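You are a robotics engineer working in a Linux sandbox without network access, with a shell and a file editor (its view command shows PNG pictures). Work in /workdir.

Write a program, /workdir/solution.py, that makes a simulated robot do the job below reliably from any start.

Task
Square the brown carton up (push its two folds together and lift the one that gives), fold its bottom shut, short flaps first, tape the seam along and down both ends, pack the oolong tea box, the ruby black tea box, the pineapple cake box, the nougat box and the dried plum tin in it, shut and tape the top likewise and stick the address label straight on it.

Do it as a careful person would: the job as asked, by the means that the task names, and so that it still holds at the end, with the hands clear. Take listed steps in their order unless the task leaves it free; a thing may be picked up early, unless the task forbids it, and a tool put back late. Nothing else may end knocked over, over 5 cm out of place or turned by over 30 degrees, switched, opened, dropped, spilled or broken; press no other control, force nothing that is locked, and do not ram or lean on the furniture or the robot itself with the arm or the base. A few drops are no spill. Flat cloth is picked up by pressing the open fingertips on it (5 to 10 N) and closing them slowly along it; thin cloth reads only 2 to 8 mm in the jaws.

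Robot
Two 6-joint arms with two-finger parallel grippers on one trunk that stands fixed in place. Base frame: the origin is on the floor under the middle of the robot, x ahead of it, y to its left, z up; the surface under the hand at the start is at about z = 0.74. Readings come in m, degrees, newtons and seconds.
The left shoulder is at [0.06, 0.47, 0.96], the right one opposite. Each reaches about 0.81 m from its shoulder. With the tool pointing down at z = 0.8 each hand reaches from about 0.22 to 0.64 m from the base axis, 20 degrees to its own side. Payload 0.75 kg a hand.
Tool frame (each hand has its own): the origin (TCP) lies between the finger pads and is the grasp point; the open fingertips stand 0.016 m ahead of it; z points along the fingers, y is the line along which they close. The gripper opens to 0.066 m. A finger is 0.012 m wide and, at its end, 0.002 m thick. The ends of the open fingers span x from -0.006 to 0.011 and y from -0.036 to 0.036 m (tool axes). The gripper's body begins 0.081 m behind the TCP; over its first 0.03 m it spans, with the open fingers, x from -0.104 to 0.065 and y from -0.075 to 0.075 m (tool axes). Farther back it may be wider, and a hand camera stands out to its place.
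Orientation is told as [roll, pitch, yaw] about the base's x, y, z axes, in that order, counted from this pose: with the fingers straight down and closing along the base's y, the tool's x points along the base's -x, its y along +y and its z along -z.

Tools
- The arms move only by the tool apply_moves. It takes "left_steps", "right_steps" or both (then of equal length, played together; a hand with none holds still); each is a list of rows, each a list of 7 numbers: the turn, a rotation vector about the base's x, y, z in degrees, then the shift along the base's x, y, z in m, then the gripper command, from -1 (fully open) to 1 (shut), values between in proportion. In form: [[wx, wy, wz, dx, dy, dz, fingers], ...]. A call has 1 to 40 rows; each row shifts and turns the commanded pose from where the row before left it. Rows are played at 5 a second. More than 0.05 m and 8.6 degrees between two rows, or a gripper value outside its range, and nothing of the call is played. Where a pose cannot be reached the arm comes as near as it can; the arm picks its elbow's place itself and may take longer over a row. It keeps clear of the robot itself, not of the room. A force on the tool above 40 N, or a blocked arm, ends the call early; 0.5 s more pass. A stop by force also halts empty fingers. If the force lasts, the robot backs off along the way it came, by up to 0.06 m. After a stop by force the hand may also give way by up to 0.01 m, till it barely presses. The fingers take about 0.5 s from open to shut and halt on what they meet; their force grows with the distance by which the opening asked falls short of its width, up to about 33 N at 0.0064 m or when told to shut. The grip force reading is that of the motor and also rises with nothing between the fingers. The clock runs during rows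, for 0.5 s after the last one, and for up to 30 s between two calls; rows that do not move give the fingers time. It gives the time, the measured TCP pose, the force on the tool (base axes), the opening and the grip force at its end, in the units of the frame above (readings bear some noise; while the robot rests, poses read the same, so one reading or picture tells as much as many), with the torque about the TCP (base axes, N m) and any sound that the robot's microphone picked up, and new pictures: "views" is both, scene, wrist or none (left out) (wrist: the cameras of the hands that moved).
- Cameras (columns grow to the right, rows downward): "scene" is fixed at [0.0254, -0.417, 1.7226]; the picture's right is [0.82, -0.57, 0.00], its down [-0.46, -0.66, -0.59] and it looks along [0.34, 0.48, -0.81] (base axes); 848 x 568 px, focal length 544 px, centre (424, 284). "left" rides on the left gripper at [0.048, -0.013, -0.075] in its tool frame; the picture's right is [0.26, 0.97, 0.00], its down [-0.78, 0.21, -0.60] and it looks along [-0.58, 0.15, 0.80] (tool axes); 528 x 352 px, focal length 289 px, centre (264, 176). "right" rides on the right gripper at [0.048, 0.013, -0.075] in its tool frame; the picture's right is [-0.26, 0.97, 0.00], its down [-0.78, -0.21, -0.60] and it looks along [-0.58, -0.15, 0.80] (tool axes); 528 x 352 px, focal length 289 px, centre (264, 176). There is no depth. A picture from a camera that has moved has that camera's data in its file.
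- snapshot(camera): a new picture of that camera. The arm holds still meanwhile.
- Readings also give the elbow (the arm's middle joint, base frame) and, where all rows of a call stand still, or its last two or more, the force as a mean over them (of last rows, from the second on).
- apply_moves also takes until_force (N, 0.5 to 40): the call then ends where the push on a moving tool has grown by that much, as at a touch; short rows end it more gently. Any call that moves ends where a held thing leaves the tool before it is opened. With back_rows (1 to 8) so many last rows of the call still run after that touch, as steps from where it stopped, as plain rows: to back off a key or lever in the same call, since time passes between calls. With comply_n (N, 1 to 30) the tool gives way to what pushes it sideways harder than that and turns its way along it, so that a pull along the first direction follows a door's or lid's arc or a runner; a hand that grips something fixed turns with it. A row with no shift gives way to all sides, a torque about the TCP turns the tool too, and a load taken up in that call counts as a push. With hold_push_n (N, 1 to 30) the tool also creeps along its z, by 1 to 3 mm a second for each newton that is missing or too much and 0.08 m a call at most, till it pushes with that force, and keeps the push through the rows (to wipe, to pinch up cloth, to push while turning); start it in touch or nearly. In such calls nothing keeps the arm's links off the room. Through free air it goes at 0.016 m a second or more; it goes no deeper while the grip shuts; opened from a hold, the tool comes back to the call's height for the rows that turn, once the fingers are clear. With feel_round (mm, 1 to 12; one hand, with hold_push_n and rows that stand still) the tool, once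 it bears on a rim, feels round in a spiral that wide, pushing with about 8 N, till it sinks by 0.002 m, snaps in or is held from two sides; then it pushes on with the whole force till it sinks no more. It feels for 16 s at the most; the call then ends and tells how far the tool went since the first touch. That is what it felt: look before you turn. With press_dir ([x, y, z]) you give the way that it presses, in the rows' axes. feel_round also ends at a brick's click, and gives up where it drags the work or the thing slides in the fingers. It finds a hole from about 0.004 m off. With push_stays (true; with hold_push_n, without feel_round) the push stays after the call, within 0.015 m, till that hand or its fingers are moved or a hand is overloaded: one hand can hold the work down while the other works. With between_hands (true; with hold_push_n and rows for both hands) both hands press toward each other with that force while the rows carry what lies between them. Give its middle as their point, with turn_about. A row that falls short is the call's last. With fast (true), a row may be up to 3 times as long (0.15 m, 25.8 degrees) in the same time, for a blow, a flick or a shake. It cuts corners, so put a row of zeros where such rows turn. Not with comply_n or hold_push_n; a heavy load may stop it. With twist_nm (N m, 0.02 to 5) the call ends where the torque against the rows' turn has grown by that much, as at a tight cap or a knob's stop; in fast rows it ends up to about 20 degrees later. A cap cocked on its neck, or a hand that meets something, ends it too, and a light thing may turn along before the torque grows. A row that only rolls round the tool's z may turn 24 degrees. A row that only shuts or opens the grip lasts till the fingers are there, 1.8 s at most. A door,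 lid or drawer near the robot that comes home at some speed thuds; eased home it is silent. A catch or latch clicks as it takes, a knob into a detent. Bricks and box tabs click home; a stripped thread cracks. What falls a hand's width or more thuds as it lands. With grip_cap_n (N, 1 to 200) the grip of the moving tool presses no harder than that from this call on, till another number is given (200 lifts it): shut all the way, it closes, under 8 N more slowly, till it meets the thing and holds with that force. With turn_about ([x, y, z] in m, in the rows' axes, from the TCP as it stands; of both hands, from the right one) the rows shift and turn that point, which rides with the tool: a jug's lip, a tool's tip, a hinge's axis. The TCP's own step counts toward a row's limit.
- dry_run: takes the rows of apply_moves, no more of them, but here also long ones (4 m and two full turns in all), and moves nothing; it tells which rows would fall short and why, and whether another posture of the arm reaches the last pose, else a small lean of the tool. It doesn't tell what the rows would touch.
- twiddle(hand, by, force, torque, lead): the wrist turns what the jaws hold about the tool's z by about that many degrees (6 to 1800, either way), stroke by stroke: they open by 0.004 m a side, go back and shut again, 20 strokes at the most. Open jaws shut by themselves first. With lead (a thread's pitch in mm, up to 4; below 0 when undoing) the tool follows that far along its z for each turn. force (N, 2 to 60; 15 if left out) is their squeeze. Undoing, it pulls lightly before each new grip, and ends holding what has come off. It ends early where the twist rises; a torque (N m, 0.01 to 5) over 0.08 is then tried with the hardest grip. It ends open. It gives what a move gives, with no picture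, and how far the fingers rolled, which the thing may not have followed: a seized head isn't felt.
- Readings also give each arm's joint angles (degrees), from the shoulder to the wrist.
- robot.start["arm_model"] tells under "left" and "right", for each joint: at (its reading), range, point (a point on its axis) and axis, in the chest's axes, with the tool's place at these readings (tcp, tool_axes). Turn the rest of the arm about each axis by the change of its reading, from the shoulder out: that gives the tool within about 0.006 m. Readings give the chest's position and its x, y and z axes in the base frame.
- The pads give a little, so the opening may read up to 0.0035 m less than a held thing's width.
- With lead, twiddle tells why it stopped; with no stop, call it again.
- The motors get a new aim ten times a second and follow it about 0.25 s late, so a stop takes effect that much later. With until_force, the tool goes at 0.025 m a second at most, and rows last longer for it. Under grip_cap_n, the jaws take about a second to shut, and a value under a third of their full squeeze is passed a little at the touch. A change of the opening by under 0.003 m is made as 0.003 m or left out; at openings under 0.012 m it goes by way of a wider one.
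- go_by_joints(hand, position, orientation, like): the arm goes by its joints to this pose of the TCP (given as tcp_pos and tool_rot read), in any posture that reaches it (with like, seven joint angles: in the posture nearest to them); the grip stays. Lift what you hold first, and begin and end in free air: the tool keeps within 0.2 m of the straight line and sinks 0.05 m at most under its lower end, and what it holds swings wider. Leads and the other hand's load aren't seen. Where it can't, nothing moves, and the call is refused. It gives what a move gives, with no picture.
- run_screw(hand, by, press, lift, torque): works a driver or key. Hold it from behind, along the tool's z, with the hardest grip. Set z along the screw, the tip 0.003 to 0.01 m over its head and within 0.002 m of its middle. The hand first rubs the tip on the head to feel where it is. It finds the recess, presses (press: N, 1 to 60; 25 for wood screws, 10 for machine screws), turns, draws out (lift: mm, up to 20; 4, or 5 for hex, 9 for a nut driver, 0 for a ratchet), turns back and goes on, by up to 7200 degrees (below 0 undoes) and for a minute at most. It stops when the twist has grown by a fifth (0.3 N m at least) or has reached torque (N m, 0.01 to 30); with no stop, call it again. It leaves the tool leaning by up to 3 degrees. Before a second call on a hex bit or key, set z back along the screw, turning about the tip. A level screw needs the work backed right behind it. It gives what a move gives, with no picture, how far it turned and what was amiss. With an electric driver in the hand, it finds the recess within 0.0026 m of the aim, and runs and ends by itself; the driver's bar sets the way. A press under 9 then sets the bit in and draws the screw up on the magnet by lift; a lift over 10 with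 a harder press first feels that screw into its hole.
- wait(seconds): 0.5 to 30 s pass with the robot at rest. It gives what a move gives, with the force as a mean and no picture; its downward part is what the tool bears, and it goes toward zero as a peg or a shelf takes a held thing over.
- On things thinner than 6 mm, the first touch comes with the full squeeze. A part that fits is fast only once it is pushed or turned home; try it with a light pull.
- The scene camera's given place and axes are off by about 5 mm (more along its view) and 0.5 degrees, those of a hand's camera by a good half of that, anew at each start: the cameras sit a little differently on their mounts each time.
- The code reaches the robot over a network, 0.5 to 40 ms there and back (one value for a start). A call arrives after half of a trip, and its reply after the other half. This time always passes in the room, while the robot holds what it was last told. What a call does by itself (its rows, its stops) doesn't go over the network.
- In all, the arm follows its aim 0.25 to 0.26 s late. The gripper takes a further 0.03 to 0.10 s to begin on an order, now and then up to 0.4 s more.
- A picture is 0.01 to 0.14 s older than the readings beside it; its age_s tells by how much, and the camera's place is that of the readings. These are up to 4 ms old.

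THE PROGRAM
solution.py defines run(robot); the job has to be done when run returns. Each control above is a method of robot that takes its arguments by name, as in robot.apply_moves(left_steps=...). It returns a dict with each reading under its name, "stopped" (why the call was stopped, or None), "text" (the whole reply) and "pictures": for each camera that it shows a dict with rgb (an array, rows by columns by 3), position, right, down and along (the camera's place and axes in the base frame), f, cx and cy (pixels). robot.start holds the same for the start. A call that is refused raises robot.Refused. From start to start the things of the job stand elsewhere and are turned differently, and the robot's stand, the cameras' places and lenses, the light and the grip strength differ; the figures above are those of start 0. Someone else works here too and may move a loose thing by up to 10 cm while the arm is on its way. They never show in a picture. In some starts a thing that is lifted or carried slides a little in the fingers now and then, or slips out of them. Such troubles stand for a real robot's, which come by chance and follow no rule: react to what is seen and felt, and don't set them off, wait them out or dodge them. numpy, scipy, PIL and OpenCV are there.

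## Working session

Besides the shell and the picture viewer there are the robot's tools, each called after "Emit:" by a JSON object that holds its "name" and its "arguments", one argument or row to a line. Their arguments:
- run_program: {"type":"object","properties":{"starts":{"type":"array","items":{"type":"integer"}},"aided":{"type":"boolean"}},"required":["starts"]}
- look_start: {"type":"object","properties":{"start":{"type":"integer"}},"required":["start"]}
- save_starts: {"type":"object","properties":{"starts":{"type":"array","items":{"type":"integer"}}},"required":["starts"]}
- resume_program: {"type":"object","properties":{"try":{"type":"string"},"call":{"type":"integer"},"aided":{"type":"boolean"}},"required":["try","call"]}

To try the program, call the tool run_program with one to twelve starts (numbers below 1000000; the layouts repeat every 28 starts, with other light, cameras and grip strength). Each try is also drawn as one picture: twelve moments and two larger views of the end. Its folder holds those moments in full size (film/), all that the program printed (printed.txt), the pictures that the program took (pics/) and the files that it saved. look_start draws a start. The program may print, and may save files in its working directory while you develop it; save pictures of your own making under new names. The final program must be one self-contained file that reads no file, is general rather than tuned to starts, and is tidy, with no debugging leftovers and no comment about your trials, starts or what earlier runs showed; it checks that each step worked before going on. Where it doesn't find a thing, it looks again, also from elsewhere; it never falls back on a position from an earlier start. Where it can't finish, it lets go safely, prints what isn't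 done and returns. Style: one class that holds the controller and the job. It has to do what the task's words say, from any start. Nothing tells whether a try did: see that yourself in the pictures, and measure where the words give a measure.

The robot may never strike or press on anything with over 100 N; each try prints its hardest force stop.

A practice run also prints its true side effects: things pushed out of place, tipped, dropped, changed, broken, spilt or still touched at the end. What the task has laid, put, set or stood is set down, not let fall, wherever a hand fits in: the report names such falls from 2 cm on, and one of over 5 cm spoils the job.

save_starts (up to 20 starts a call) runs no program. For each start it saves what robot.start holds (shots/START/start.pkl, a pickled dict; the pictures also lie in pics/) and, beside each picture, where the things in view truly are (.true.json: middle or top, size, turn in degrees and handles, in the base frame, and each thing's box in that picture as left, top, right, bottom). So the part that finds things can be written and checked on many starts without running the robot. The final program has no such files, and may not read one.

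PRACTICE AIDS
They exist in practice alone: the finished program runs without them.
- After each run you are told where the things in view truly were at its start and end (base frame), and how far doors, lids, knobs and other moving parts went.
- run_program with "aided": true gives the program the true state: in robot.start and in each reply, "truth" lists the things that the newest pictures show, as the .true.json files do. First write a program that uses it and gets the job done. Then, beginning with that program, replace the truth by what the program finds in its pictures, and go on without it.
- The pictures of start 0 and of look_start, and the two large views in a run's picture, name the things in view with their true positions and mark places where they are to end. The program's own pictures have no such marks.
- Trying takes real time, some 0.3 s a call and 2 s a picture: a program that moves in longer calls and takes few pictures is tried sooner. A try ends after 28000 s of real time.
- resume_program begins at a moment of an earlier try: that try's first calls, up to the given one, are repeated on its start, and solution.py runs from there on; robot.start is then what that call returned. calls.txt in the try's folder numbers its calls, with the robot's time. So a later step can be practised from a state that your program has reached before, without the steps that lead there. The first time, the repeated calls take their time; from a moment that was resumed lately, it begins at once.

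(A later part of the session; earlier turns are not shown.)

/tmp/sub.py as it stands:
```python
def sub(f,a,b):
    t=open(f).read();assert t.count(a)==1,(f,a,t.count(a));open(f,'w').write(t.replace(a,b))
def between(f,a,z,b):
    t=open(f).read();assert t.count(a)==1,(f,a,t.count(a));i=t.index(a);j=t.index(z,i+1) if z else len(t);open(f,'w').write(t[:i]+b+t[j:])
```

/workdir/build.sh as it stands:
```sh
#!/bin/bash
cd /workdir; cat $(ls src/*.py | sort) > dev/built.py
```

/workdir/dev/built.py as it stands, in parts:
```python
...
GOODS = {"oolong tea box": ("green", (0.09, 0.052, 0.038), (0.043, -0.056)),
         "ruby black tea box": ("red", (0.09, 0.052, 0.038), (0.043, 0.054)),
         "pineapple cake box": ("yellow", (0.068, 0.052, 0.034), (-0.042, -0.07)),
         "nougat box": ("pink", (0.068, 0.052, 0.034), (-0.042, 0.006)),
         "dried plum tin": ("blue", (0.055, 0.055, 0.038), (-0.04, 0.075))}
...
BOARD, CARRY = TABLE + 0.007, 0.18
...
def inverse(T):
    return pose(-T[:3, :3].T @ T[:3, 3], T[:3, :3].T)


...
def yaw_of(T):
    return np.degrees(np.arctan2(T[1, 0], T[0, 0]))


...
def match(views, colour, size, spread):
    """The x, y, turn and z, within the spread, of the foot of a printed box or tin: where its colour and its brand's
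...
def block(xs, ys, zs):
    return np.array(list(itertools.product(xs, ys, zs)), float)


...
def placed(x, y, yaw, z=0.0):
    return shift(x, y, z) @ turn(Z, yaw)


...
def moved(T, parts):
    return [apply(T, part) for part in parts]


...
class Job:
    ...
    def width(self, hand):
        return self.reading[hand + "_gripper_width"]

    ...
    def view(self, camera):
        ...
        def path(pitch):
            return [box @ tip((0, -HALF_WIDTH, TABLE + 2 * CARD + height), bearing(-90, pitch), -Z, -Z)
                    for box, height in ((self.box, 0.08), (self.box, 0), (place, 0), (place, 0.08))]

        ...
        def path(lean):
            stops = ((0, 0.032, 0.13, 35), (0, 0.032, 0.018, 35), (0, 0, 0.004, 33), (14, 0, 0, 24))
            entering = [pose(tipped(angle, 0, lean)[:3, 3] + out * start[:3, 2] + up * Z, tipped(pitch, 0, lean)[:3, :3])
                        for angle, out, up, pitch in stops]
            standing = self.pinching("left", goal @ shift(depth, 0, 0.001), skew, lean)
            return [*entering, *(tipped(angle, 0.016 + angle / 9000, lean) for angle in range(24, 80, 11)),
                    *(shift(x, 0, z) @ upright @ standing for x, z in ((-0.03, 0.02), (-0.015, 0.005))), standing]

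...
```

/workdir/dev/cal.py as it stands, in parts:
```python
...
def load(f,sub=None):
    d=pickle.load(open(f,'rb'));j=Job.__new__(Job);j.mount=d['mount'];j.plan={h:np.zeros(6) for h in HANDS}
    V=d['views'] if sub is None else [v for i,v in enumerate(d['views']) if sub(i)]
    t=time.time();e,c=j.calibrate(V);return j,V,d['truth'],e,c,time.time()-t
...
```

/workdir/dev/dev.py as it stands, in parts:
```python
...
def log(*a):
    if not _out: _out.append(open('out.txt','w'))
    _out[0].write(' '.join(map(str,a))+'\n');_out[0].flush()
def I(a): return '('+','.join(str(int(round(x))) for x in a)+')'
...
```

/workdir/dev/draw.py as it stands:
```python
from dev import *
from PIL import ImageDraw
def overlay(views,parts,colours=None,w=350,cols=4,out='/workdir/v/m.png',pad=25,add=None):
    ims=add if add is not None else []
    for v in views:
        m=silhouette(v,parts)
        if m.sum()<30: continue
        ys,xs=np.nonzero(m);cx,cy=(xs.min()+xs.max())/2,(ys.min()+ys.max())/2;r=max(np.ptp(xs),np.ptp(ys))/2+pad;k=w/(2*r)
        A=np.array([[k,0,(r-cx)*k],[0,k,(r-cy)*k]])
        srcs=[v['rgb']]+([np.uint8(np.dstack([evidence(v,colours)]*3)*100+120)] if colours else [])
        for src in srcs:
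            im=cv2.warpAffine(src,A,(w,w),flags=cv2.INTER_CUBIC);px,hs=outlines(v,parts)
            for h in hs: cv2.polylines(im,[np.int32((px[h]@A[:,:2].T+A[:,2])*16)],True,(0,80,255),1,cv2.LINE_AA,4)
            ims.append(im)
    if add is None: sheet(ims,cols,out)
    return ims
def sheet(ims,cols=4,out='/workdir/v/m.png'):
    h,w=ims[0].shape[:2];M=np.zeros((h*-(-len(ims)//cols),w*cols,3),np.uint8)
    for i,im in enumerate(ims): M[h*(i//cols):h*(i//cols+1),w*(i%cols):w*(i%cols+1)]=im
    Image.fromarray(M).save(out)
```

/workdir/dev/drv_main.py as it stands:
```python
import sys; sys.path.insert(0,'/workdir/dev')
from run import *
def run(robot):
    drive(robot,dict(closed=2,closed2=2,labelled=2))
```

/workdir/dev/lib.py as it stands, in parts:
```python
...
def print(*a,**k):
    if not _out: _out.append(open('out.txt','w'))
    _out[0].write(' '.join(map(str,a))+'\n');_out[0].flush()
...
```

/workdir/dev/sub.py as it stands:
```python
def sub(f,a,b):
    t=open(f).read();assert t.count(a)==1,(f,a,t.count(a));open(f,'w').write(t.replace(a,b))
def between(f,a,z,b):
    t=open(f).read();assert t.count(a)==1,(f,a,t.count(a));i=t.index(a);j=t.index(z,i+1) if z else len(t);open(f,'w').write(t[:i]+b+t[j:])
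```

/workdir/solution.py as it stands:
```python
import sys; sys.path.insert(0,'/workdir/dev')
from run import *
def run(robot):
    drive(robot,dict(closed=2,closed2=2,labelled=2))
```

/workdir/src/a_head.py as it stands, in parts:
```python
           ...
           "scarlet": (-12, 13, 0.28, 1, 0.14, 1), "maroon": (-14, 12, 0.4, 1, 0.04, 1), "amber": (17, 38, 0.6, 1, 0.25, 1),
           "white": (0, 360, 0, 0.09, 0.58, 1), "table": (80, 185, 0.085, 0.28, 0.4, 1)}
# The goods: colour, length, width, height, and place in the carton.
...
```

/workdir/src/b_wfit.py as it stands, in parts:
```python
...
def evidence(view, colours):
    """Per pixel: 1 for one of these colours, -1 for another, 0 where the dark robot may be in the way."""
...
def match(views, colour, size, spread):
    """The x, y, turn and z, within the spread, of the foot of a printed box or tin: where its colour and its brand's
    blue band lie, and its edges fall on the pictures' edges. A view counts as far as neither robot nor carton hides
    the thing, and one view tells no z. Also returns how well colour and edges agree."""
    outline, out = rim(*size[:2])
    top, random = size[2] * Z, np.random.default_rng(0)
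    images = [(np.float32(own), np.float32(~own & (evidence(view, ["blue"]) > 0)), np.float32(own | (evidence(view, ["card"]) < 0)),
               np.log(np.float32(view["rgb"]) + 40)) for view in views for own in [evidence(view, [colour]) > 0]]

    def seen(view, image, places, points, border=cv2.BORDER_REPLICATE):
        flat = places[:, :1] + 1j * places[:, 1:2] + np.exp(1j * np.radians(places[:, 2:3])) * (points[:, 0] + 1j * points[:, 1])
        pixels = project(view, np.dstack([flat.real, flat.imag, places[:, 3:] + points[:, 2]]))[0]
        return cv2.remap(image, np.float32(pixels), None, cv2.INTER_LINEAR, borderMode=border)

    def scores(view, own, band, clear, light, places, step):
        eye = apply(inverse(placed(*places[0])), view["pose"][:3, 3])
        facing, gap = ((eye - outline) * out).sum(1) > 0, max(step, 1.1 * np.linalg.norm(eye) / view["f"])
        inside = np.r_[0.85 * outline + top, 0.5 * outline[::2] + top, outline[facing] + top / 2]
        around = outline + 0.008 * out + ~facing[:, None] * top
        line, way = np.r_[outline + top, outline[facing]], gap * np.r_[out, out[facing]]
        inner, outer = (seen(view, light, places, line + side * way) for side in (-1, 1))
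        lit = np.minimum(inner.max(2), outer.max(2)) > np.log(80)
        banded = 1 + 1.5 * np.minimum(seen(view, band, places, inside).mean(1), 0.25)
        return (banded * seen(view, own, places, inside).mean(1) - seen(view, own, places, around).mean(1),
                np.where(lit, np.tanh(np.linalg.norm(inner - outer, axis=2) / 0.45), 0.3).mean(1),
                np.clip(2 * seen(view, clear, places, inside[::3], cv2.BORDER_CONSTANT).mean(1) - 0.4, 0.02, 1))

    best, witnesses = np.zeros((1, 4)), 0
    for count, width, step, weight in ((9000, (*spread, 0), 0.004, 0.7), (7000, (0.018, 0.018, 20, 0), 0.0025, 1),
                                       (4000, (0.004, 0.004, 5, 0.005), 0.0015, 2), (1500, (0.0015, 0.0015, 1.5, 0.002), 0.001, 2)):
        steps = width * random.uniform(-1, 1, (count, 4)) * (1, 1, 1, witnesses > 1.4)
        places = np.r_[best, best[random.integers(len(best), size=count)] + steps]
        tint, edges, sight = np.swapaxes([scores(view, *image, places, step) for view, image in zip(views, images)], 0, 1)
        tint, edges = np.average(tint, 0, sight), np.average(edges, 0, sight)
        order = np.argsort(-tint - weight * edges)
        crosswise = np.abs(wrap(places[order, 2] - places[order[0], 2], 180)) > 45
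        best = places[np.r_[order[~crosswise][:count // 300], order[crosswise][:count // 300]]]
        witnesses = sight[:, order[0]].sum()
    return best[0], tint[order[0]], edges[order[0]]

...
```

```bash
cd /workdir; cat dev/vf.py; grep -nE "fit(6[0-9]|5[5-9]) |->|^#" runs/105_start114/out.txt | sed -n 1,70p | cut -c1-160 | tail -45; python3 dev/vf.py 105_start114 65 66 67
```

```text
"""vf.py run fitnumbers... [e] : overlays of saved fits"""
import sys,glob;sys.path.insert(0,'/workdir/dev')
from draw import *
d=sorted(glob.glob(f'/workdir/runs/{sys.argv[1]}*'),key=len)[0];ims=[];ev='e' in sys.argv
for n in [a for a in sys.argv[2:] if a.isdigit()]:
    f=pickle.load(open(f'{d}/fit{int(n):03d}.pkl','rb'));overlay(f['views'],f['parts'],f['colours'] if ev else None,add=ims,w=int(os.environ.get('W',330)),pad=int(os.environ.get('PAD',25)))
sheet(ims,int(os.environ.get('C',4)))
292:     -> (551,479,764) 0 guess (464,416,766)
295:     -> (553,481,763) -1 guess (551,479,764)
306:     -> (363,4,911) -89 guess (362,0,911)
317:     -> (551,385,765) -1 guess (464,416,766)
320:     -> (551,386,766) -1 guess (551,385,765)
331:     -> (360,85,912) 78 guess (361,87,912)
341:   fit55 yellow n2 (68,52,34) (-29,71,-90,-1) c0.26 q0.68
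342:     -> (435,488,763) -90 guess (464,416,764)
344:   fit56 yellow n2 (68,52,34) (14,0,-1,0) c0.72 q0.70
345:     -> (435,473,763) -91 guess (435,488,763)
348:   fit57 yellow n2 (68,52,34) (0,0,1,0) c0.68 q0.71
349:     -> (435,473,763) -90 guess (435,473,763)
352:# trying again: the fingers came down on something
353:#   line [1700, 1576, 1522, 706]
359:   fit58 card n2 (371,35,-1,90,-54,-55,-53,-52) q0.48 sd(1,1,0,1,1,2,2,1)
361:   fit59 card n2 (371,35,-1,90,-54,-55,-53,-52) q0.48 sd(1,1,0,1,1,2,2,1)
362:   fit60 yellow n2 (68,52,34) (-26,70,-90,-2) c0.33 q0.66
363:     -> (438,487,762) 90 guess (464,416,764)
365:   fit61 yellow n2 (68,52,34) (15,1,0,0) c0.74 q0.67
366:     -> (439,471,762) -91 guess (438,487,762)
369:   fit62 yellow n2 (68,52,34) (0,0,0,0) c0.76 q0.69
370:     -> (439,471,762) -91 guess (439,471,762)
373:# trying again: the fingers came down on something
374:#   line [1700, 1576, 1522, 706]
380:   fit63 card n2 (371,35,-1,90,-54,-55,-53,-52) q0.50 sd(1,1,0,1,1,2,2,1)
382:   fit64 card n2 (371,35,-1,90,-54,-55,-53,-52) q0.50 sd(1,1,0,1,1,2,2,1)
383:   fit65 yellow n2 (68,52,34) (-24,70,-90,1) c0.32 q0.67
384:     -> (440,487,765) -90 guess (464,416,764)
386:   fit66 yellow n2 (68,52,34) (-10,0,0,0) c0.78 q0.78
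387:     -> (439,496,765) -90 guess (440,487,765)
390:   fit67 yellow n2 (68,52,34) (0,0,-1,0) c0.78 q0.66
391:     -> (440,497,765) -90 guess (439,496,765)
394:# trying again: the fingers came down on something
395:#   line [1700, 1576, 1522, 706]
401:   fit68 card n2 (372,37,0,89,-54,-57,-52,-54) q0.45 sd(1,1,0,1,1,2,2,1)
403:   fit69 card n2 (372,37,0,90,-54,-57,-52,-54) q0.45 sd(1,1,0,1,1,2,1,1)
405:     -> (443,486,766) 88 guess (464,416,764)
408:     -> (445,466,760) 90 guess (443,486,766)
412:     -> (442,467,763) 91 guess (445,466,760)
```

View /workdir/v/m.png

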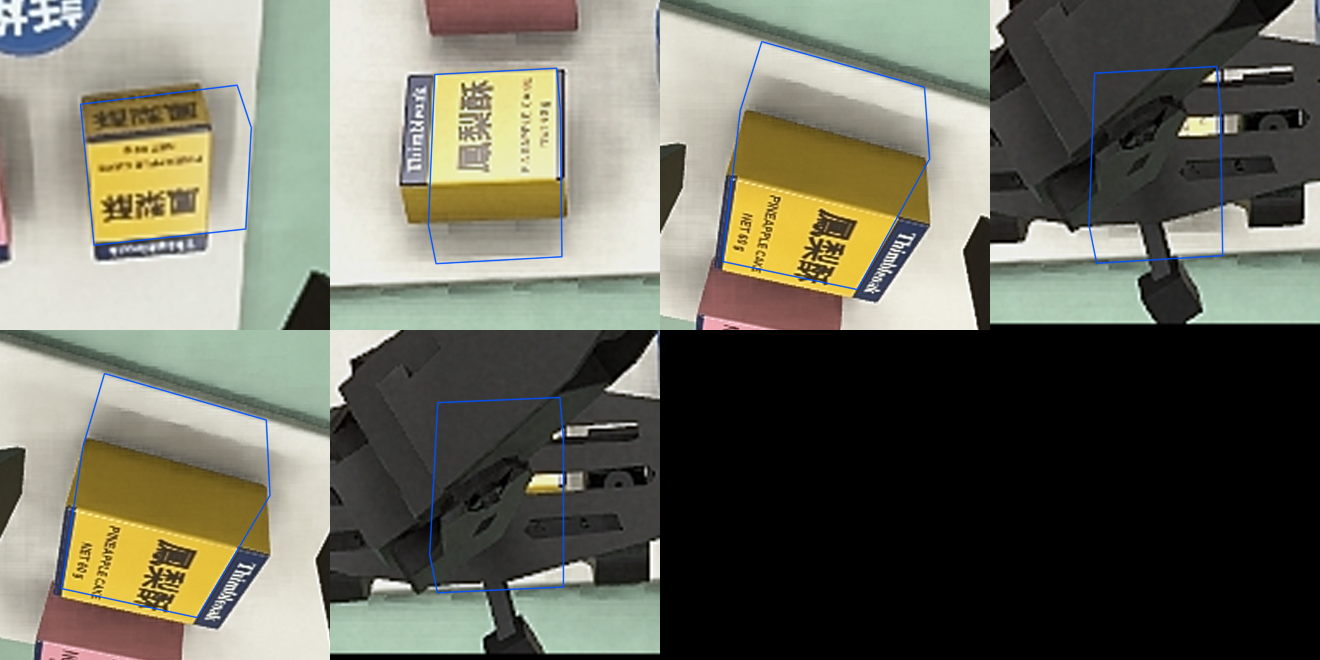

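```bash
cd /workdir; python3 - <<'E'
import sys;sys.path.insert(0,'dev')
from sub import *
f='src/b_wfit.py'
sub(f,'''    images = [(np.float32(own), np.float32(~own & (evidence(view, ["blue"]) > 0)), np.float32(own | (evidence(view, ["card"]) < 0)),
               np.log(np.float32(view["rgb"]) + 40)) for view in views for own in [evidence(view, [colour]) > 0]]
''','''
    def layers(view):
        own = evidence(view, [colour]) > 0
        bare = cv2.morphologyEx(np.uint8(evidence(view, ["board"]) > 0), cv2.MORPH_OPEN, np.ones((4, 4))) & ~own
        masks = own, ~own & (evidence(view, ["blue"]) > 0), bare, own | (evidence(view, ["card"]) < 0)
        return *map(np.float32, masks), np.log(np.float32(view["rgb"]) + 40)
''')
sub(f,'def scores(view, own, band, clear, light, places, step):','def scores(view, own, band, bare, clear, light, places, step):')
sub(f,'''        return (banded * seen(view, own, places, inside).mean(1) - seen(view, own, places, around).mean(1),
''','''        overhang = seen(view, bare, places, np.r_[0.9 * outline + top, outline[facing] + top / 6]).mean(1)
        return (banded * seen(view, own, places, inside).mean(1) - seen(view, own, places, around).mean(1) - overhang,
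''')
sub(f,'    best, witnesses = np.zeros((1, 4)), 0\n','    images, best, witnesses = [*map(layers, views)], np.zeros((1, 4)), 0\n')
sub('src/a_head.py','"white": (0, 360, 0, 0.09, 0.58, 1), ','"white": (0, 360, 0, 0.09, 0.58, 1), "board": (0, 360, 0, 0.11, 0.42, 1),\n           ')
E
./build.sh; (python3 dev/gt2.py 0 > /tmp/g0.txt & python3 dev/gt2.py 1 > /tmp/g1.txt; wait); cat /tmp/g0.txt /tmp/g1.txt | wc -l; cat /tmp/g0.txt /tmp/g1.txt | grep BAD
```

```text
179
096_start1 50 red far (14,-24,89) (3,0,-1) 0.17 0.68 BAD0 
096_start15 62 pink far (1,-2,1) (34,-200,72) 0.02 0.58  BAD1
096_start2 55 yellow far (1,-6,-89) (4,3,1) 0.43 0.78 BAD0 
096_start4 57 yellow far (-3,1,0) (-7,-8,-89) 0.47 0.69  BAD1
097_start35 64 pink far (1,-3,0) (0,-178,5) 0.00 0.60  BAD1
097_start38 79 pink far (0,-3,0) (-101,-161,3) 0.00 0.34  BAD1
097_start41 55 yellow far (2,4,90) (7,-4,1) 0.54 0.81 BAD0 
097_start49 65 pink far (-7,1,2) (-10,-7,-89) 0.39 0.44  BAD1
105_start114 55 yellow far (-2,7,-89) (-2,7,-89) 0.05 0.67 BAD0 BAD1
105_start114 57 yellow near (-2,-8,-89) (2,0,0) 0.76 0.76 BAD0 
105_start114 61 yellow near (0,-8,-90) (3,1,1) 0.81 0.84 BAD0 
105_start114 65 yellow far (-1,10,-89) (3,1,1) 0.14 0.79 BAD0 
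105_start114 67 yellow near (-1,20,-89) (-2,-5,-90) 0.69 0.63 BAD0 BAD1
105_start125 47 red near (15,-26,-1) (14,-25,-1) 0.40 0.63 BAD0 BAD1
097_start41 56 yellow near (4,7,-90) (7,0,1) 0.61 0.80 BAD0 
097_start49 66 pink far (-11,-7,-89) (-7,1,0) 0.44 0.58 BAD0 
105_start114 56 yellow near (-2,-8,-90) (3,1,1) 0.83 0.76 BAD0 
105_start114 60 yellow far (-1,8,-89) (3,-1,0) 0.15 0.80 BAD0 
105_start114 62 yellow near (0,-8,-90) (3,0,1) 0.77 0.80 BAD0 
105_start114 66 yellow near (-2,19,-89) (-1,-6,-89) 0.69 0.64 BAD0 BAD1
```

```bash
cd /workdir; cat > dev/gt3.py <<'E'
import sys,glob;sys.path.insert(0,'/workdir/dev')
from draw import *
import built
NAME={v[0]:k for k,v in GOODS.items()};ims=[]
for a in sys.argv[1:]:
    r,n=a.split(':');f=pickle.load(open(f'/workdir/runs/{r}/fit{int(n):03d}.pkl','rb'));c=f['colours'][0];t=f['truth'][NAME[c]];F=f['frame'];size=GOODS[NAME[c]][1]
    far=abs(F[2,3]-BOARD)<1e-9 and abs(yaw_of(F))<1e-9
    p,tint,q=built.match(f['views'],c,size,(.22,.22,90) if far else (.11,.11,90))
    G=inverse(F)@placed(*t['centre'][:2],t['yaw']+90,F[2,3])
    v2=[dict(v,pose=inverse(G)@v['pose']) for v in f['views']]
    p2,t2,q2=built.match(v2,c,size,(.004,.004,3))
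    print(a,I(p*(1000,1000,1,1000)),f'{tint:.2f} {q:.2f}','| from truth',I(p2*(1000,1000,1,1000)),f'{t2:.2f} {q2:.2f}')
    l,w,h=size;overlay(f['views'],moved(G,[block((-l/2,l/2),(-w/2,w/2),(0,h))]),None,add=ims,w=300,pad=40)
sheet(ims,4)
E
python3 dev/gt3.py 096_start15:62 097_start35:64 097_start38:79 105_start114:55 105_start114:66 105_start125:47 096_start4:57 097_start49:65
```

```text
096_start15:62 (19,-241,78,-3) 0.02 0.58 | from truth (1,-2,0,0) 0.09 0.69
097_start35:64 (-41,-241,3,0) 0.00 0.60 | from truth (5,-3,0,0) 0.07 0.64
097_start38:79 (-105,-205,0,0) 0.00 0.34 | from truth (0,-3,0,-3) -0.20 0.69
105_start114:55 (-29,72,-90,-2) 0.05 0.67 | from truth (3,-1,1,-1) 0.08 0.79
105_start114:66 (15,0,0,0) 0.69 0.64 | from truth (4,4,2,0) 0.95 0.53
105_start125:47 (-6,4,0,-2) 0.40 0.63 | from truth (18,-23,-1,-3) 0.39 0.63
096_start4:57 (-21,55,-84,2) 0.47 0.69 | from truth (-3,1,1,2) 0.49 0.77
097_start49:65 (-40,-68,-89,-4) 0.39 0.44 | from truth (-7,0,0,-5) 0.23 0.53
```

View /workdir/v/m.png

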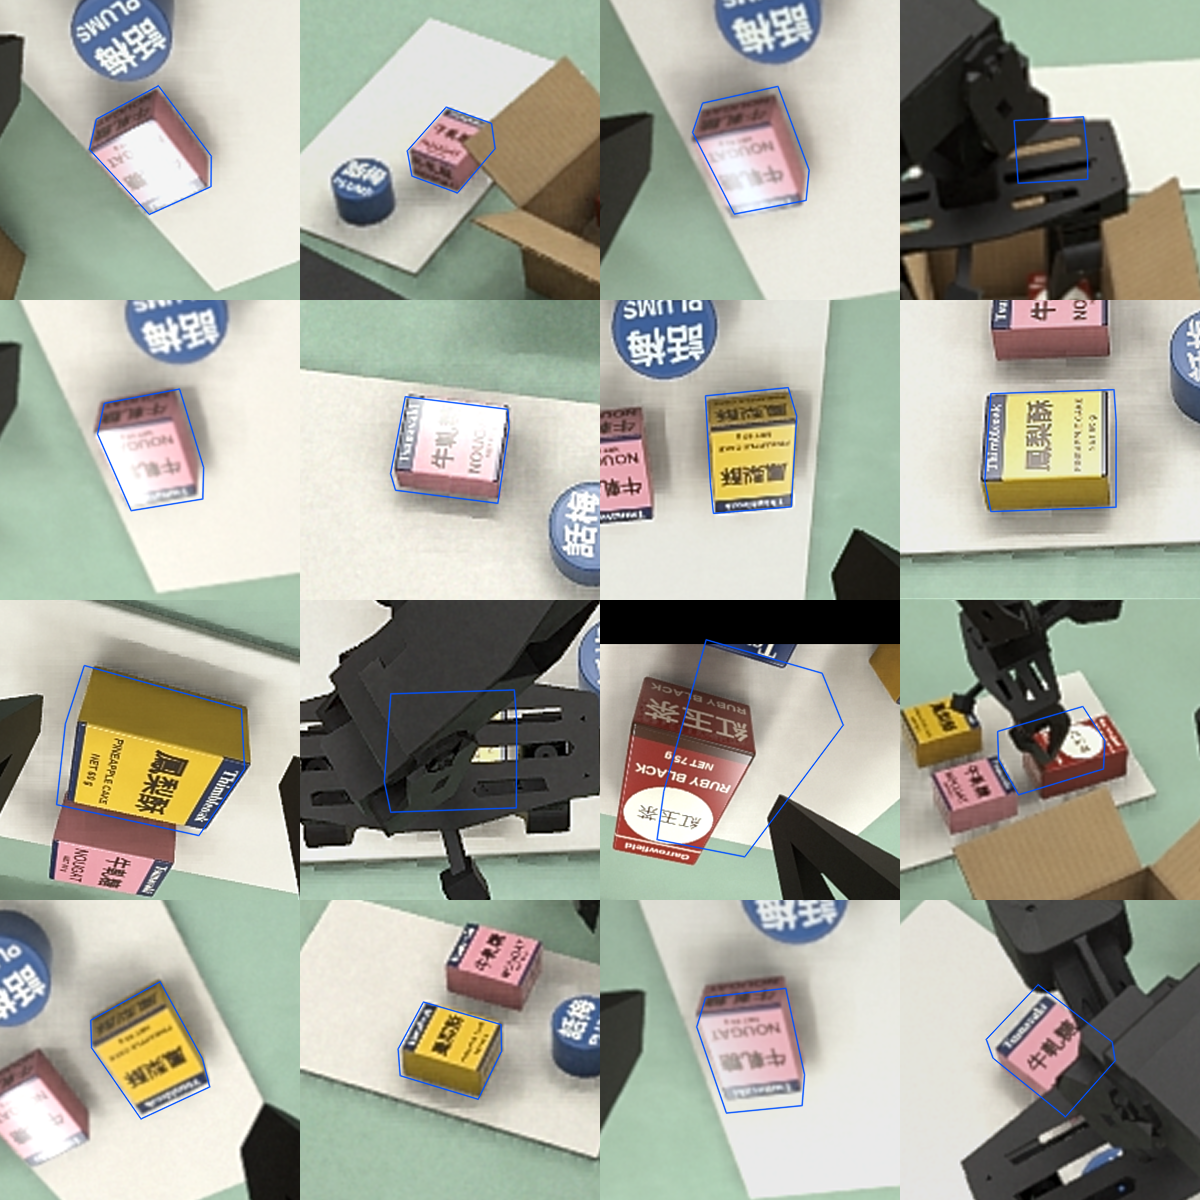

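```bash
cd /workdir; python3 - <<'E'
import sys;sys.path.insert(0,'dev')
from sub import *
f='src/b_wfit.py'
sub(f,'''        overhang = seen(view, bare, places, np.r_[0.9 * outline + top, outline[facing] + top / 6]).mean(1)
''','''        overhang = seen(view, bare, places, outline[facing] + top / 5).mean(1)
''')
sub(f,'- seen(view, own, places, around).mean(1) - overhang,','- seen(view, own, places, around).mean(1) - 0.5 * overhang,')
between(f,'    for count, width, step, weight in ((9000','        places = np.r_[best','''    for count, width, step, weight in ((9000, (*spread, 0), 0.004, 0.7), (7000, (0.018, 0.018, 20, 0), 0.003, 1),
                                       (7000, (0.009, 0.009, 7, 0), 0.002, 1.3), (4000, (0.003, 0.003, 4, 0.005), 0.0015, 1.6),
                                       (2000, (0.0015, 0.0015, 1.5, 0.002), 0.001, 1.6)):
        steps = width * random.uniform(-1, 1, (count, 4)) * (1, 1, 1, witnesses > 1.4)
        steps[::3, 2] += spread[2] * (width[0] > 0.005)
''')
E
sed -n '/^def match/,/^# ---/p' src/b_wfit.py | tail -22;./build.sh; (python3 dev/gt2.py 0 > /tmp/g0.txt & python3 dev/gt2.py 1 > /tmp/g1.txt; wait); cat /tmp/g0.txt /tmp/g1.txt | wc -l; cat /tmp/g0.txt /tmp/g1.txt | grep BAD1;  cat /tmp/g0.txt /tmp/g1.txt | awk '$7<0.15 || $7+$8<0.72'
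```

```text
        overhang = seen(view, bare, places, outline[facing] + top / 5).mean(1)
        return (banded * seen(view, own, places, inside).mean(1) - seen(view, own, places, around).mean(1) - 0.5 * overhang,
                np.where(lit, np.tanh(np.linalg.norm(inner - outer, axis=2) / 0.45), 0.3).mean(1),
                np.clip(2 * seen(view, clear, places, inside[::3], cv2.BORDER_CONSTANT).mean(1) - 0.4, 0.02, 1))

    images, best, witnesses = [*map(layers, views)], np.zeros((1, 4)), 0
    for count, width, step, weight in ((9000, (*spread, 0), 0.004, 0.7), (7000, (0.018, 0.018, 20, 0), 0.003, 1),
                                       (7000, (0.009, 0.009, 7, 0), 0.002, 1.3), (4000, (0.003, 0.003, 4, 0.005), 0.0015, 1.6),
                                       (2000, (0.0015, 0.0015, 1.5, 0.002), 0.001, 1.6)):
        steps = width * random.uniform(-1, 1, (count, 4)) * (1, 1, 1, witnesses > 1.4)
        steps[::3, 2] += spread[2] * (width[0] > 0.005)
        places = np.r_[best, best[random.integers(len(best), size=count)] + steps]
        tint, edges, sight = np.swapaxes([scores(view, *image, places, step) for view, image in zip(views, images)], 0, 1)
        tint, edges = np.average(tint, 0, sight), np.average(edges, 0, sight)
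        order = np.argsort(-tint - weight * edges)
        crosswise = np.abs(wrap(places[order, 2] - places[order[0], 2], 180)) > 45
        best = places[np.r_[order[~crosswise][:count // 300], order[crosswise][:count // 300]]]
        witnesses = sight[:, order[0]].sum()
    return best[0], tint[order[0]], edges[order[0]]


# ---------------------------------------------------------------------- the things' shapes
179
105_start125 47 red near (15,-26,-1) (16,-26,-2) 0.42 0.63 BAD0 BAD1
097_start34 48 red far (-3,0,0) (-2,0,0) 0.08 0.79  
```

```bash
cd /workdir; grep -n "height_errors" src/*.py | cut -c1-170; cp dev/drv_main.py solution.py
```

```text
src/c_ctl.py:14:        self.load, self.origin, self.label_place, self.height_errors = dict.fromkeys(HANDS), {}, None, []
src/d_square.py:45:        self.height_errors.append(found[3])
src/e_fold.py:251:        way, height = [(0, 0.06, 45), (END + 0.04, 0.05, 45), (END + 0.04, 0, 50)], np.median(self.height_errors) - 0.042
```

Emit:
{"name": "run_program", "arguments": {
  "starts": [142,153,146,156],
  "aided": true
}}

```text
start 142: the program ran to its end; ended at 492 s after 411 calls; force stops 0; side effects: parcel gun is still touched; picture: runs/106_start142/film.png
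truly, at the start (base frame, m): brown carton middle [0.47, 0.155, 0.742], turned -90.0 degrees; oolong tea box middle [0.55, 0.479, 0.766], turned -91.0 degrees; brown carton inside top [0.425, 0.155, 0.818], turned -90.0 degrees; ruby black tea box middle [0.548, 0.385, 0.766], turned -91.0 degrees; pineapple cake box middle [0.437, 0.481, 0.764], turned -91.0 degrees; nougat box middle [0.435, 0.387, 0.764], turned -91.0 degrees; dried plum tin middle [0.339, 0.435, 0.766], turned -91.0 degrees; address label middle [0.437, -0.394, 0.815], turned -74.0 degrees; brown carton back bottom flap middle [0.381, 0.005, 0.751], turned to 0.0 degrees (shut 90.0, open 0.0); brown carton front bottom flap middle [0.381, 0.155, 0.742], turned to 0.0 degrees (shut 90.0, open 0.0); brown carton back wall middle [0.47, 0.005, 0.751], turned to 178.0 degrees (shut 90.0, open 0.0); brown carton left bottom flap middle [0.385, 0.19, 0.748], turned to 0.0 degrees (shut 90.0, open 0.0); brown carton right wall middle [0.47, -0.03, 0.744], turned to 2.0 degrees (shut 90.0, open 0.0); brown carton left wall middle [0.47, 0.19, 0.748], turned to 2.0 degrees (shut 90.0, open 0.0); white parts board middle [0.451, 0.433, 0.743], turned -91.0 degrees; brown carton back top flap middle [0.559, 0.005, 0.751], turned to 0.0 degrees (shut 90.0, open 0.0)
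truly, at the end (base frame, m): brown carton middle [0.253, -0.31, 0.866], turned -54.0 degrees; oolong tea box middle [0.55, 0.479, 0.766], turned -91.0 degrees; brown carton inside top [0.315, -0.265, 0.911], turned -54.0 degrees; ruby black tea box middle [0.548, 0.385, 0.766], turned -91.0 degrees; dried plum tin middle [0.339, 0.435, 0.766], turned -91.0 degrees; address label middle [0.437, -0.394, 0.815], turned -74.0 degrees; red tape gun middle [0.186, -0.313, 1.375], turned 117.0 degrees; brown carton left bottom flap middle [0.271, -0.202, 0.913], turned to 89.7 degrees (shut 90.0, open 0.0); brown carton left wall middle [0.247, -0.172, 0.866], turned to 92.4 degrees (shut 90.0, open 0.0); brown carton back bottom flap middle [0.342, -0.237, 0.917], turned to 89.8 degrees (shut 90.0, open 0.0); brown carton front bottom flap middle [0.284, -0.288, 0.917], turned to 90.0 degrees (shut 90.0, open 0.0); brown carton back wall middle [0.373, -0.215, 0.866], turned to 87.6 degrees (shut 90.0, open 0.0); brown carton left top flap middle [0.247, -0.172, 0.782], turned to -0.1 degrees (shut 90.0, open 0.0)
truly, parts that move: brown carton back bottom flap turns from 90 (shut) to 0 (open) degrees: 0 at the start, -8.2 to 90.1 on the way, 89.8 at the end; brown carton front bottom flap turns from 90 (shut) to 0 (open) degrees: 0 at the start, -0.7 to 90.3 on the way, 90 at the end; brown carton back wall turns from 90 (shut) to 0 (open) degrees: 178 at the start, 45 to 178 on the way, 87.6 at the end; brown carton left bottom flap turns from 90 (shut) to 0 (open) degrees: 0 at the start, -6 to 134 on the way, 89.7 at the end; brown carton right wall turns from 90 (shut) to 0 (open) degrees: 2 at the start, 2 to 135 on the way, 92.4 at the end; brown carton left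 wall turns from 90 (shut) to 0 (open) degrees: 2 at the start, 2 to 135 on the way, 92.4 at the end; brown carton back top flap turns from 90 (shut) to 0 (open) degrees: 0 at the start, -0.2 to 0.9 on the way, 0.9 at the end; brown carton right bottom flap turns from 90 (shut) to 0 (open) degrees: -0 at the start, -6 to 133.3 on the way, 89.7 at the end

start 153: the program ran to its end; ended at 1144 s after 916 calls; force stops 1, the hardest at 55 N; side effects: parcel gun is still touched; picture: runs/106_start153/film.png
truly, at the start (base frame, m): brown carton middle [0.42, 0.155, 0.742], turned -90.0 degrees; oolong tea box middle [0.52, 0.432, 0.766], turned -98.0 degrees; brown carton inside top [0.375, 0.155, 0.818], turned -90.0 degrees; ruby black tea box middle [0.507, 0.339, 0.766], turned -98.0 degrees; pineapple cake box middle [0.408, 0.447, 0.764], turned -98.0 degrees; nougat box middle [0.395, 0.354, 0.764], turned -98.0 degrees; dried plum tin middle [0.305, 0.413, 0.766], turned -98.0 degrees; address label middle [0.434, -0.383, 0.815], turned -99.0 degrees; label feeder middle [0.459, -0.387, 0.777], turned -99.0 degrees; white parts board middle [0.416, 0.398, 0.743], turned -98.0 degrees; brown carton left bottom flap middle [0.335, 0.19, 0.748], turned to 0.0 degrees (shut 90.0, open 0.0); brown carton left wall middle [0.42, 0.19, 0.748], turned to 2.0 degrees (shut 90.0, open 0.0); red tape gun middle [0.42, -0.21, 0.769], turned 10.0 degrees; brown carton front bottom flap middle [0.331, 0.155, 0.742], turned to 0.0 degrees (shut 90.0, open 0.0); brown carton left top flap middle [0.505, 0.19, 0.748], turned to 0.0 degrees (shut 90.0, open 0.0); brown carton front top flap middle [0.509, 0.155, 0.742], turned to 0.0 degrees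 (shut 90.0, open 0.0)
truly, at the end (base frame, m): brown carton middle [0.394, -0.105, 0.792], turned -118.0 degrees; address label middle [0.434, -0.383, 0.815], turned -99.0 degrees; red tape gun middle [0.187, -0.381, 1.45], turned 41.0 degrees; brown carton back top flap middle [0.295, -0.046, 0.843], turned to 90.3 degrees (shut 90.0, open 0.0); brown carton left top flap middle [0.361, -0.001, 0.839], turned to 90.0 degrees (shut 90.0, open 0.0); brown carton back wall middle [0.261, -0.028, 0.792], turned to 88.1 degrees (shut 90.0, open 0.0); brown carton front top flap middle [0.36, -0.087, 0.843], turned to 90.2 degrees (shut 90.0, open 0.0); brown carton left wall middle [0.38, 0.032, 0.792], turned to 91.9 degrees (shut 90.0, open 0.0); brown carton right top flap middle [0.293, -0.132, 0.839], turned to 90.0 degrees (shut 90.0, open 0.0); brown carton right wall middle [0.274, -0.165, 0.792], turned to 91.9 degrees (shut 90.0, open 0.0)
truly, parts that move: brown carton left bottom flap turns from 90 (shut) to 0 (open) degrees: 0 at the start, -1.7 to 133.4 on the way, 89.7 at the end; brown carton left wall turns from 90 (shut) to 0 (open) degrees: 2 at the start, 2 to 135 on the way, 91.9 at the end; brown carton front bottom flap turns from 90 (shut) to 0 (open) degrees: 0 at the start, -5.1 to 90.3 on the way, 90 at the end; brown carton left top flap turns from 90 (shut) to 0 (open) degrees: 0 at the start, -102.8 to 133.1 on the way, 90 at the end; brown carton front top flap turns from 90 (shut) to 0 (open) degrees: 0 at the start, -103.5 to 90.3 on the way, 90.2 at the end; brown carton right bottom flap turns from 90 (shut) to 0 (open) degrees: -0 at the start, -3.4 to 132.8 on the way, 89.7 at the end; brown carton back bottom flap turns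 from 90 (shut) to 0 (open) degrees: 0 at the start, -7.8 to 90.3 on the way, 90 at the end; brown carton right wall turns from 90 (shut) to 0 (open) degrees: 2 at the start, 2 to 135 on the way, 91.9 at the end

start 146: the program ran to its end; ended at 1055 s after 777 calls; force stops 0; side effects: none; picture: runs/106_start146/film.png
truly, at the start (base frame, m): brown carton middle [0.47, 0.005, 0.742], turned -90.0 degrees; oolong tea box middle [0.559, 0.295, 0.766], turned -102.0 degrees; brown carton inside top [0.425, 0.005, 0.818], turned -90.0 degrees; ruby black tea box middle [0.539, 0.203, 0.766], turned -102.0 degrees; pineapple cake box middle [0.449, 0.319, 0.764], turned -102.0 degrees; nougat box middle [0.429, 0.227, 0.764], turned -102.0 degrees; dried plum tin middle [0.344, 0.293, 0.766], turned -102.0 degrees; brown carton back bottom flap middle [0.381, -0.145, 0.751], turned to 0.0 degrees (shut 90.0, open 0.0); brown carton front bottom flap middle [0.381, 0.005, 0.742], turned to 0.0 degrees (shut 90.0, open 0.0); brown carton left bottom flap middle [0.385, 0.04, 0.748], turned to 0.0 degrees (shut 90.0, open 0.0); brown carton back wall middle [0.47, -0.145, 0.751], turned to 178.0 degrees (shut 90.0, open 0.0); brown carton left wall middle [0.47, 0.04, 0.748], turned to 2.0 degrees (shut 90.0, open 0.0); white parts board middle [0.453, 0.27, 0.743], turned -102.0 degrees; brown carton back top flap middle [0.559, -0.145, 0.751], turned to 0.0 degrees (shut 90.0, open 0.0); brown carton front top flap middle [0.559, 0.005, 0.742], turned to 0.0 degrees (shut 90.0, open 0.0); brown carton left top flap middle [0.555, 0.04, 0.748], turned to 0.0 degrees (shut 90.0, open 0.0)
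truly, at the end (base frame, m): brown carton middle [0.452, 0.01, 0.792], turned -87.0 degrees; address label middle [0.354, 0.009, 0.845], turned 3.0 degrees; brown carton right top flap middle [0.379, -0.064, 0.839], turned to 90.0 degrees (shut 90.0, open 0.0); brown carton left top flap middle [0.37, 0.083, 0.839], turned to 90.0 degrees (shut 90.0, open 0.0); brown carton back top flap middle [0.336, 0.01, 0.843], turned to 90.3 degrees (shut 90.0, open 0.0); brown carton right wall middle [0.38, -0.102, 0.792], turned to 91.9 degrees (shut 90.0, open 0.0); brown carton front top flap middle [0.413, 0.009, 0.843], turned to 90.0 degrees (shut 90.0, open 0.0); brown carton left wall middle [0.369, 0.121, 0.792], turned to 91.9 degrees (shut 90.0, open 0.0); brown carton back wall middle [0.298, 0.008, 0.792], turned to 88.1 degrees (shut 90.0, open 0.0); red tape gun middle [0.498, -0.359, 0.769], turned 7.0 degrees
truly, parts that move: brown carton back bottom flap turns from 90 (shut) to 0 (open) degrees: 0 at the start, -7.8 to 90.3 on the way, 90 at the end; brown carton front bottom flap turns from 90 (shut) to 0 (open) degrees: 0 at the start, 0 to 90.3 on the way, 90 at the end; brown carton left bottom flap turns from 90 (shut) to 0 (open) degrees: 0 at the start, -6.1 to 134 on the way, 89.7 at the end; brown carton back wall turns from 90 (shut) to 0 (open) degrees: 178 at the start, 45 to 178 on the way, 88.1 at the end; brown carton left wall turns from 90 (shut) to 0 (open) degrees: 2 at the start, 2 to 135 on the way, 91.9 at the end; brown carton back top flap turns from 90 (shut) to 0 (open) degrees: 0 at the start, -102.6 to 90.3 on the way, 90.3 at the end; brown carton front top flap turns from 90 (shut) to 0 (open) degrees: 0 at the start, -98.7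 to 90.2 on the way, 90 at the end; brown carton left top flap turns from 90 (shut) to 0 (open) degrees: 0 at the start, -100 to 132.8 on the way, 90 at the end

start 156: the program ran to its end; ended at 1066 s after 771 calls; force stops 0; side effects: parcel cake broken; picture: runs/106_start156/film.png
truly, at the start (base frame, m): brown carton middle [0.42, 0.205, 0.742], turned -90.0 degrees; oolong tea box middle [0.534, 0.521, 0.766], turned -93.0 degrees; brown carton inside top [0.375, 0.205, 0.818], turned -90.0 degrees; ruby black tea box middle [0.53, 0.427, 0.766], turned -93.0 degrees; pineapple cake box middle [0.421, 0.527, 0.764], turned -93.0 degrees; nougat box middle [0.417, 0.433, 0.764], turned -93.0 degrees; dried plum tin middle [0.322, 0.484, 0.766], turned -93.0 degrees; address label middle [0.361, -0.33, 0.815], turned -103.0 degrees; brown carton back bottom flap middle [0.331, 0.055, 0.751], turned to 0.0 degrees (shut 90.0, open 0.0); brown carton right bottom flap middle [0.335, 0.02, 0.744], turned to -0.0 degrees (shut 90.0, open 0.0); brown carton back wall middle [0.42, 0.055, 0.751], turned to 178.0 degrees (shut 90.0, open 0.0); brown carton right wall middle [0.42, 0.02, 0.744], turned to 2.0 degrees (shut 90.0, open 0.0); brown carton front bottom flap middle [0.331, 0.205, 0.742], turned to 0.0 degrees (shut 90.0, open 0.0); red tape gun middle [0.423, -0.159, 0.769], turned 2.0 degrees; brown carton right top flap middle [0.505, 0.02, 0.744], turned to -0.0 degrees (shut 90.0, open 0.0); brown carton back top flap middle [0.509, 0.055, 0.751], turned to 0.0 degrees (shut 90.0, open 0.0)
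truly, at the end (base frame, m): brown carton middle [0.446, 0.061, 0.792], turned -90.0 degrees; address label middle [0.347, 0.062, 0.849], turned 0.0 degrees; brown carton right top flap middle [0.369, -0.012, 0.839], turned to 90.0 degrees (shut 90.0, open 0.0); brown carton left top flap middle [0.369, 0.135, 0.839], turned to 90.0 degrees (shut 90.0, open 0.0); brown carton back top flap middle [0.33, 0.063, 0.843], turned to 90.3 degrees (shut 90.0, open 0.0); brown carton right wall middle [0.368, -0.05, 0.792], turned to 90.4 degrees (shut 90.0, open 0.0); brown carton front top flap middle [0.408, 0.061, 0.843], turned to 90.1 degrees (shut 90.0, open 0.0); brown carton left wall middle [0.369, 0.174, 0.792], turned to 90.4 degrees (shut 90.0, open 0.0); red tape gun middle [0.412, -0.153, 0.769], turned 7.0 degrees; brown carton back wall middle [0.292, 0.063, 0.792], turned to 89.6 degrees (shut 90.0, open 0.0); label feeder middle [0.387, -0.336, 0.777], turned -103.0 degrees
truly, parts that move: brown carton back bottom flap turns from 90 (shut) to 0 (open) degrees: 0 at the start, -8.4 to 90.3 on the way, 90 at the end; brown carton right bottom flap turns from 90 (shut) to 0 (open) degrees: -0 at the start, -3.5 to 133.3 on the way, 89.7 at the end; brown carton back wall turns from 90 (shut) to 0 (open) degrees: 178 at the start, 45 to 178 on the way, 89.6 at the end; brown carton right wall turns from 90 (shut) to 0 (open) degrees: 2 at the start, 2 to 135 on the way, 90.4 at the end; brown carton front bottom flap turns from 90 (shut) to 0 (open) degrees: 0 at the start, -2.1 to 90.3 on the way, 90 at the end; brown carton right top flap turns from 90 (shut) to 0 (open) degrees: -0 at the start, -98.7 to 133.6 on the way, 90 at the end; brown carton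 back top flap turns from 90 (shut) to 0 (open) degrees: 0 at the start, -101.7 to 90.3 on the way, 90.3 at the end; brown carton left bottom flap turns from 90 (shut) to 0 (open) degrees: 0 at the start, -5.5 to 133.8 on the way, 89.7 at the end
```

```bash
cd /workdir; grep -E "FAILED|^#|   taped" runs/106_*/out.txt | cut -c1-220
```

```text
runs/106_start142/out.txt:# trying again: stopped in row 5 (right hand): the held thing left the tool; the commanded pose is now the measured one
runs/106_start142/out.txt:#   line [1727, 1264, 666, 697]
runs/106_start142/out.txt:# trying again: the carton is not to be seen
runs/106_start142/out.txt:#   line [1727, 1439, 1422, 918, 872]
runs/106_start142/out.txt:# trying again: the right hand cannot reach
runs/106_start142/out.txt:#   line [1727, 1251, 1293, 1278, 1370, 1311, 664]
runs/106_start142/out.txt:# trying again: the right hand cannot reach
runs/106_start142/out.txt:#   line [1727, 1251, 1293, 1278, 1370, 1311, 664]
runs/106_start142/out.txt:# trying again: the right hand cannot reach
runs/106_start142/out.txt:#   line [1727, 1251, 1293, 1278, 1370, 1311, 664]
runs/106_start142/out.txt:# trying again: the right hand cannot reach
runs/106_start142/out.txt:#   line [1727, 1433, 1727, 1251, 1293, 1278, 1370, 1311, 664]
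runs/106_start142/out.txt:# trying again: the right hand cannot reach
runs/106_start142/out.txt:#   line [1727, 1251, 1293, 1278, 1370, 1311, 664]
runs/106_start142/out.txt:# trying again: the right hand cannot reach
runs/106_start142/out.txt:#   line [1727, 1251, 1293, 1278, 1370, 1311, 664]
runs/106_start142/out.txt:# trying again: the right hand cannot reach
runs/106_start142/out.txt:#   line [1727, 1251, 1293, 1278, 1370, 1311, 664]
runs/106_start142/out.txt:# trying again: the right hand cannot reach
runs/106_start142/out.txt:#   line [1727, 1433, 1727, 1251, 1293, 1278, 1370, 1311, 664]
runs/106_start142/out.txt:# trying again: the right hand cannot reach
runs/106_start142/out.txt:#   line [1727, 1251, 1293, 1278, 1370, 1311, 664]
runs/106_start142/out.txt:# trying again: the right hand cannot reach
runs/106_start142/out.txt:#   line [1727, 1251, 1293, 1278, 1370, 1311, 664]
runs/106_start142/out.txt:# trying again: the right hand cannot reach
runs/106_start142/out.txt:#   line [1727, 1251, 1293, 1278, 1370, 1311, 664]
runs/106_start142/out.txt:FAILED closed Trouble('the right hand cannot reach') line [1727, 1433, 1727, 1251, 1293, 1278, 1370, 1311, 664]
runs/106_start146/out.txt:   taped ####### ########################### .......
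runs/106_start146/out.txt:   taped ####### ########################### #######
runs/106_start146/out.txt:   taped ####### ########################### .......
runs/106_start146/out.txt:   taped ####### ########################### #######
runs/106_start153/out.txt:   taped ####### ########################### .......
runs/106_start153/out.txt:   taped ####### ########################### #######
runs/106_start153/out.txt:   taped ####### ##################......... .......
runs/106_start153/out.txt:   taped ####### #######################.... .......
runs/106_start153/out.txt:   taped ####### #######################.... .......
runs/106_start153/out.txt:   taped ####### #######################.... .......
runs/106_start153/out.txt:# trying again: stopped in row 23 (right hand): the force on the tool passed its limit at 55 N (the readings are from after the stop); the commanded pose is now the measured one
runs/106_start153/out.txt:#   line [1727, 1441, 1281, 666, 697]
runs/106_start153/out.txt:# trying again: the right hand cannot reach
runs/106_start153/out.txt:#   line [1727, 1251, 1293, 1278, 1370, 1311, 664]
runs/106_start153/out.txt:# trying again: the right hand cannot reach
runs/106_start153/out.txt:#   line [1727, 1251, 1293, 1278, 1370, 1311, 664]
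runs/106_start153/out.txt:# trying again: the right hand cannot reach
runs/106_start153/out.txt:#   line [1727, 1251, 1293, 1278, 1370, 1311, 664]
runs/106_start153/out.txt:# trying again: the right hand cannot reach
runs/106_start153/out.txt:#   line [1727, 1433, 1727, 1251, 1293, 1278, 1370, 1311, 664]
runs/106_start153/out.txt:# trying again: the right hand cannot reach
runs/106_start153/out.txt:#   line [1727, 1251, 1293, 1278, 1370, 1311, 664]
runs/106_start153/out.txt:# trying again: the right hand cannot reach
runs/106_start153/out.txt:#   line [1727, 1251, 1293, 1278, 1370, 1311, 664]
runs/106_start153/out.txt:# trying again: the right hand cannot reach
runs/106_start153/out.txt:#   line [1727, 1251, 1293, 1278, 1370, 1311, 664]
runs/106_start153/out.txt:# trying again: the right hand cannot reach
runs/106_start153/out.txt:#   line [1727, 1433, 1727, 1251, 1293, 1278, 1370, 1311, 664]
runs/106_start153/out.txt:# trying again: the right hand cannot reach
runs/106_start153/out.txt:#   line [1727, 1251, 1293, 1278, 1370, 1311, 664]
runs/106_start153/out.txt:# trying again: the right hand cannot reach
runs/106_start153/out.txt:#   line [1727, 1251, 1293, 1278, 1370, 1311, 664]
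runs/106_start153/out.txt:# trying again: the right hand cannot reach
runs/106_start153/out.txt:#   line [1727, 1251, 1293, 1278, 1370, 1311, 664]
runs/106_start153/out.txt:FAILED closed2 Trouble('the right hand cannot reach') line [1727, 1433, 1727, 1251, 1293, 1278, 1370, 1311, 664]
runs/106_start156/out.txt:   taped ####### ########################### .......
runs/106_start156/out.txt:   taped ####### ########################### #######
runs/106_start156/out.txt:   taped ####### ########################### .#.....
runs/106_start156/out.txt:   taped ####### ########################### #######
```

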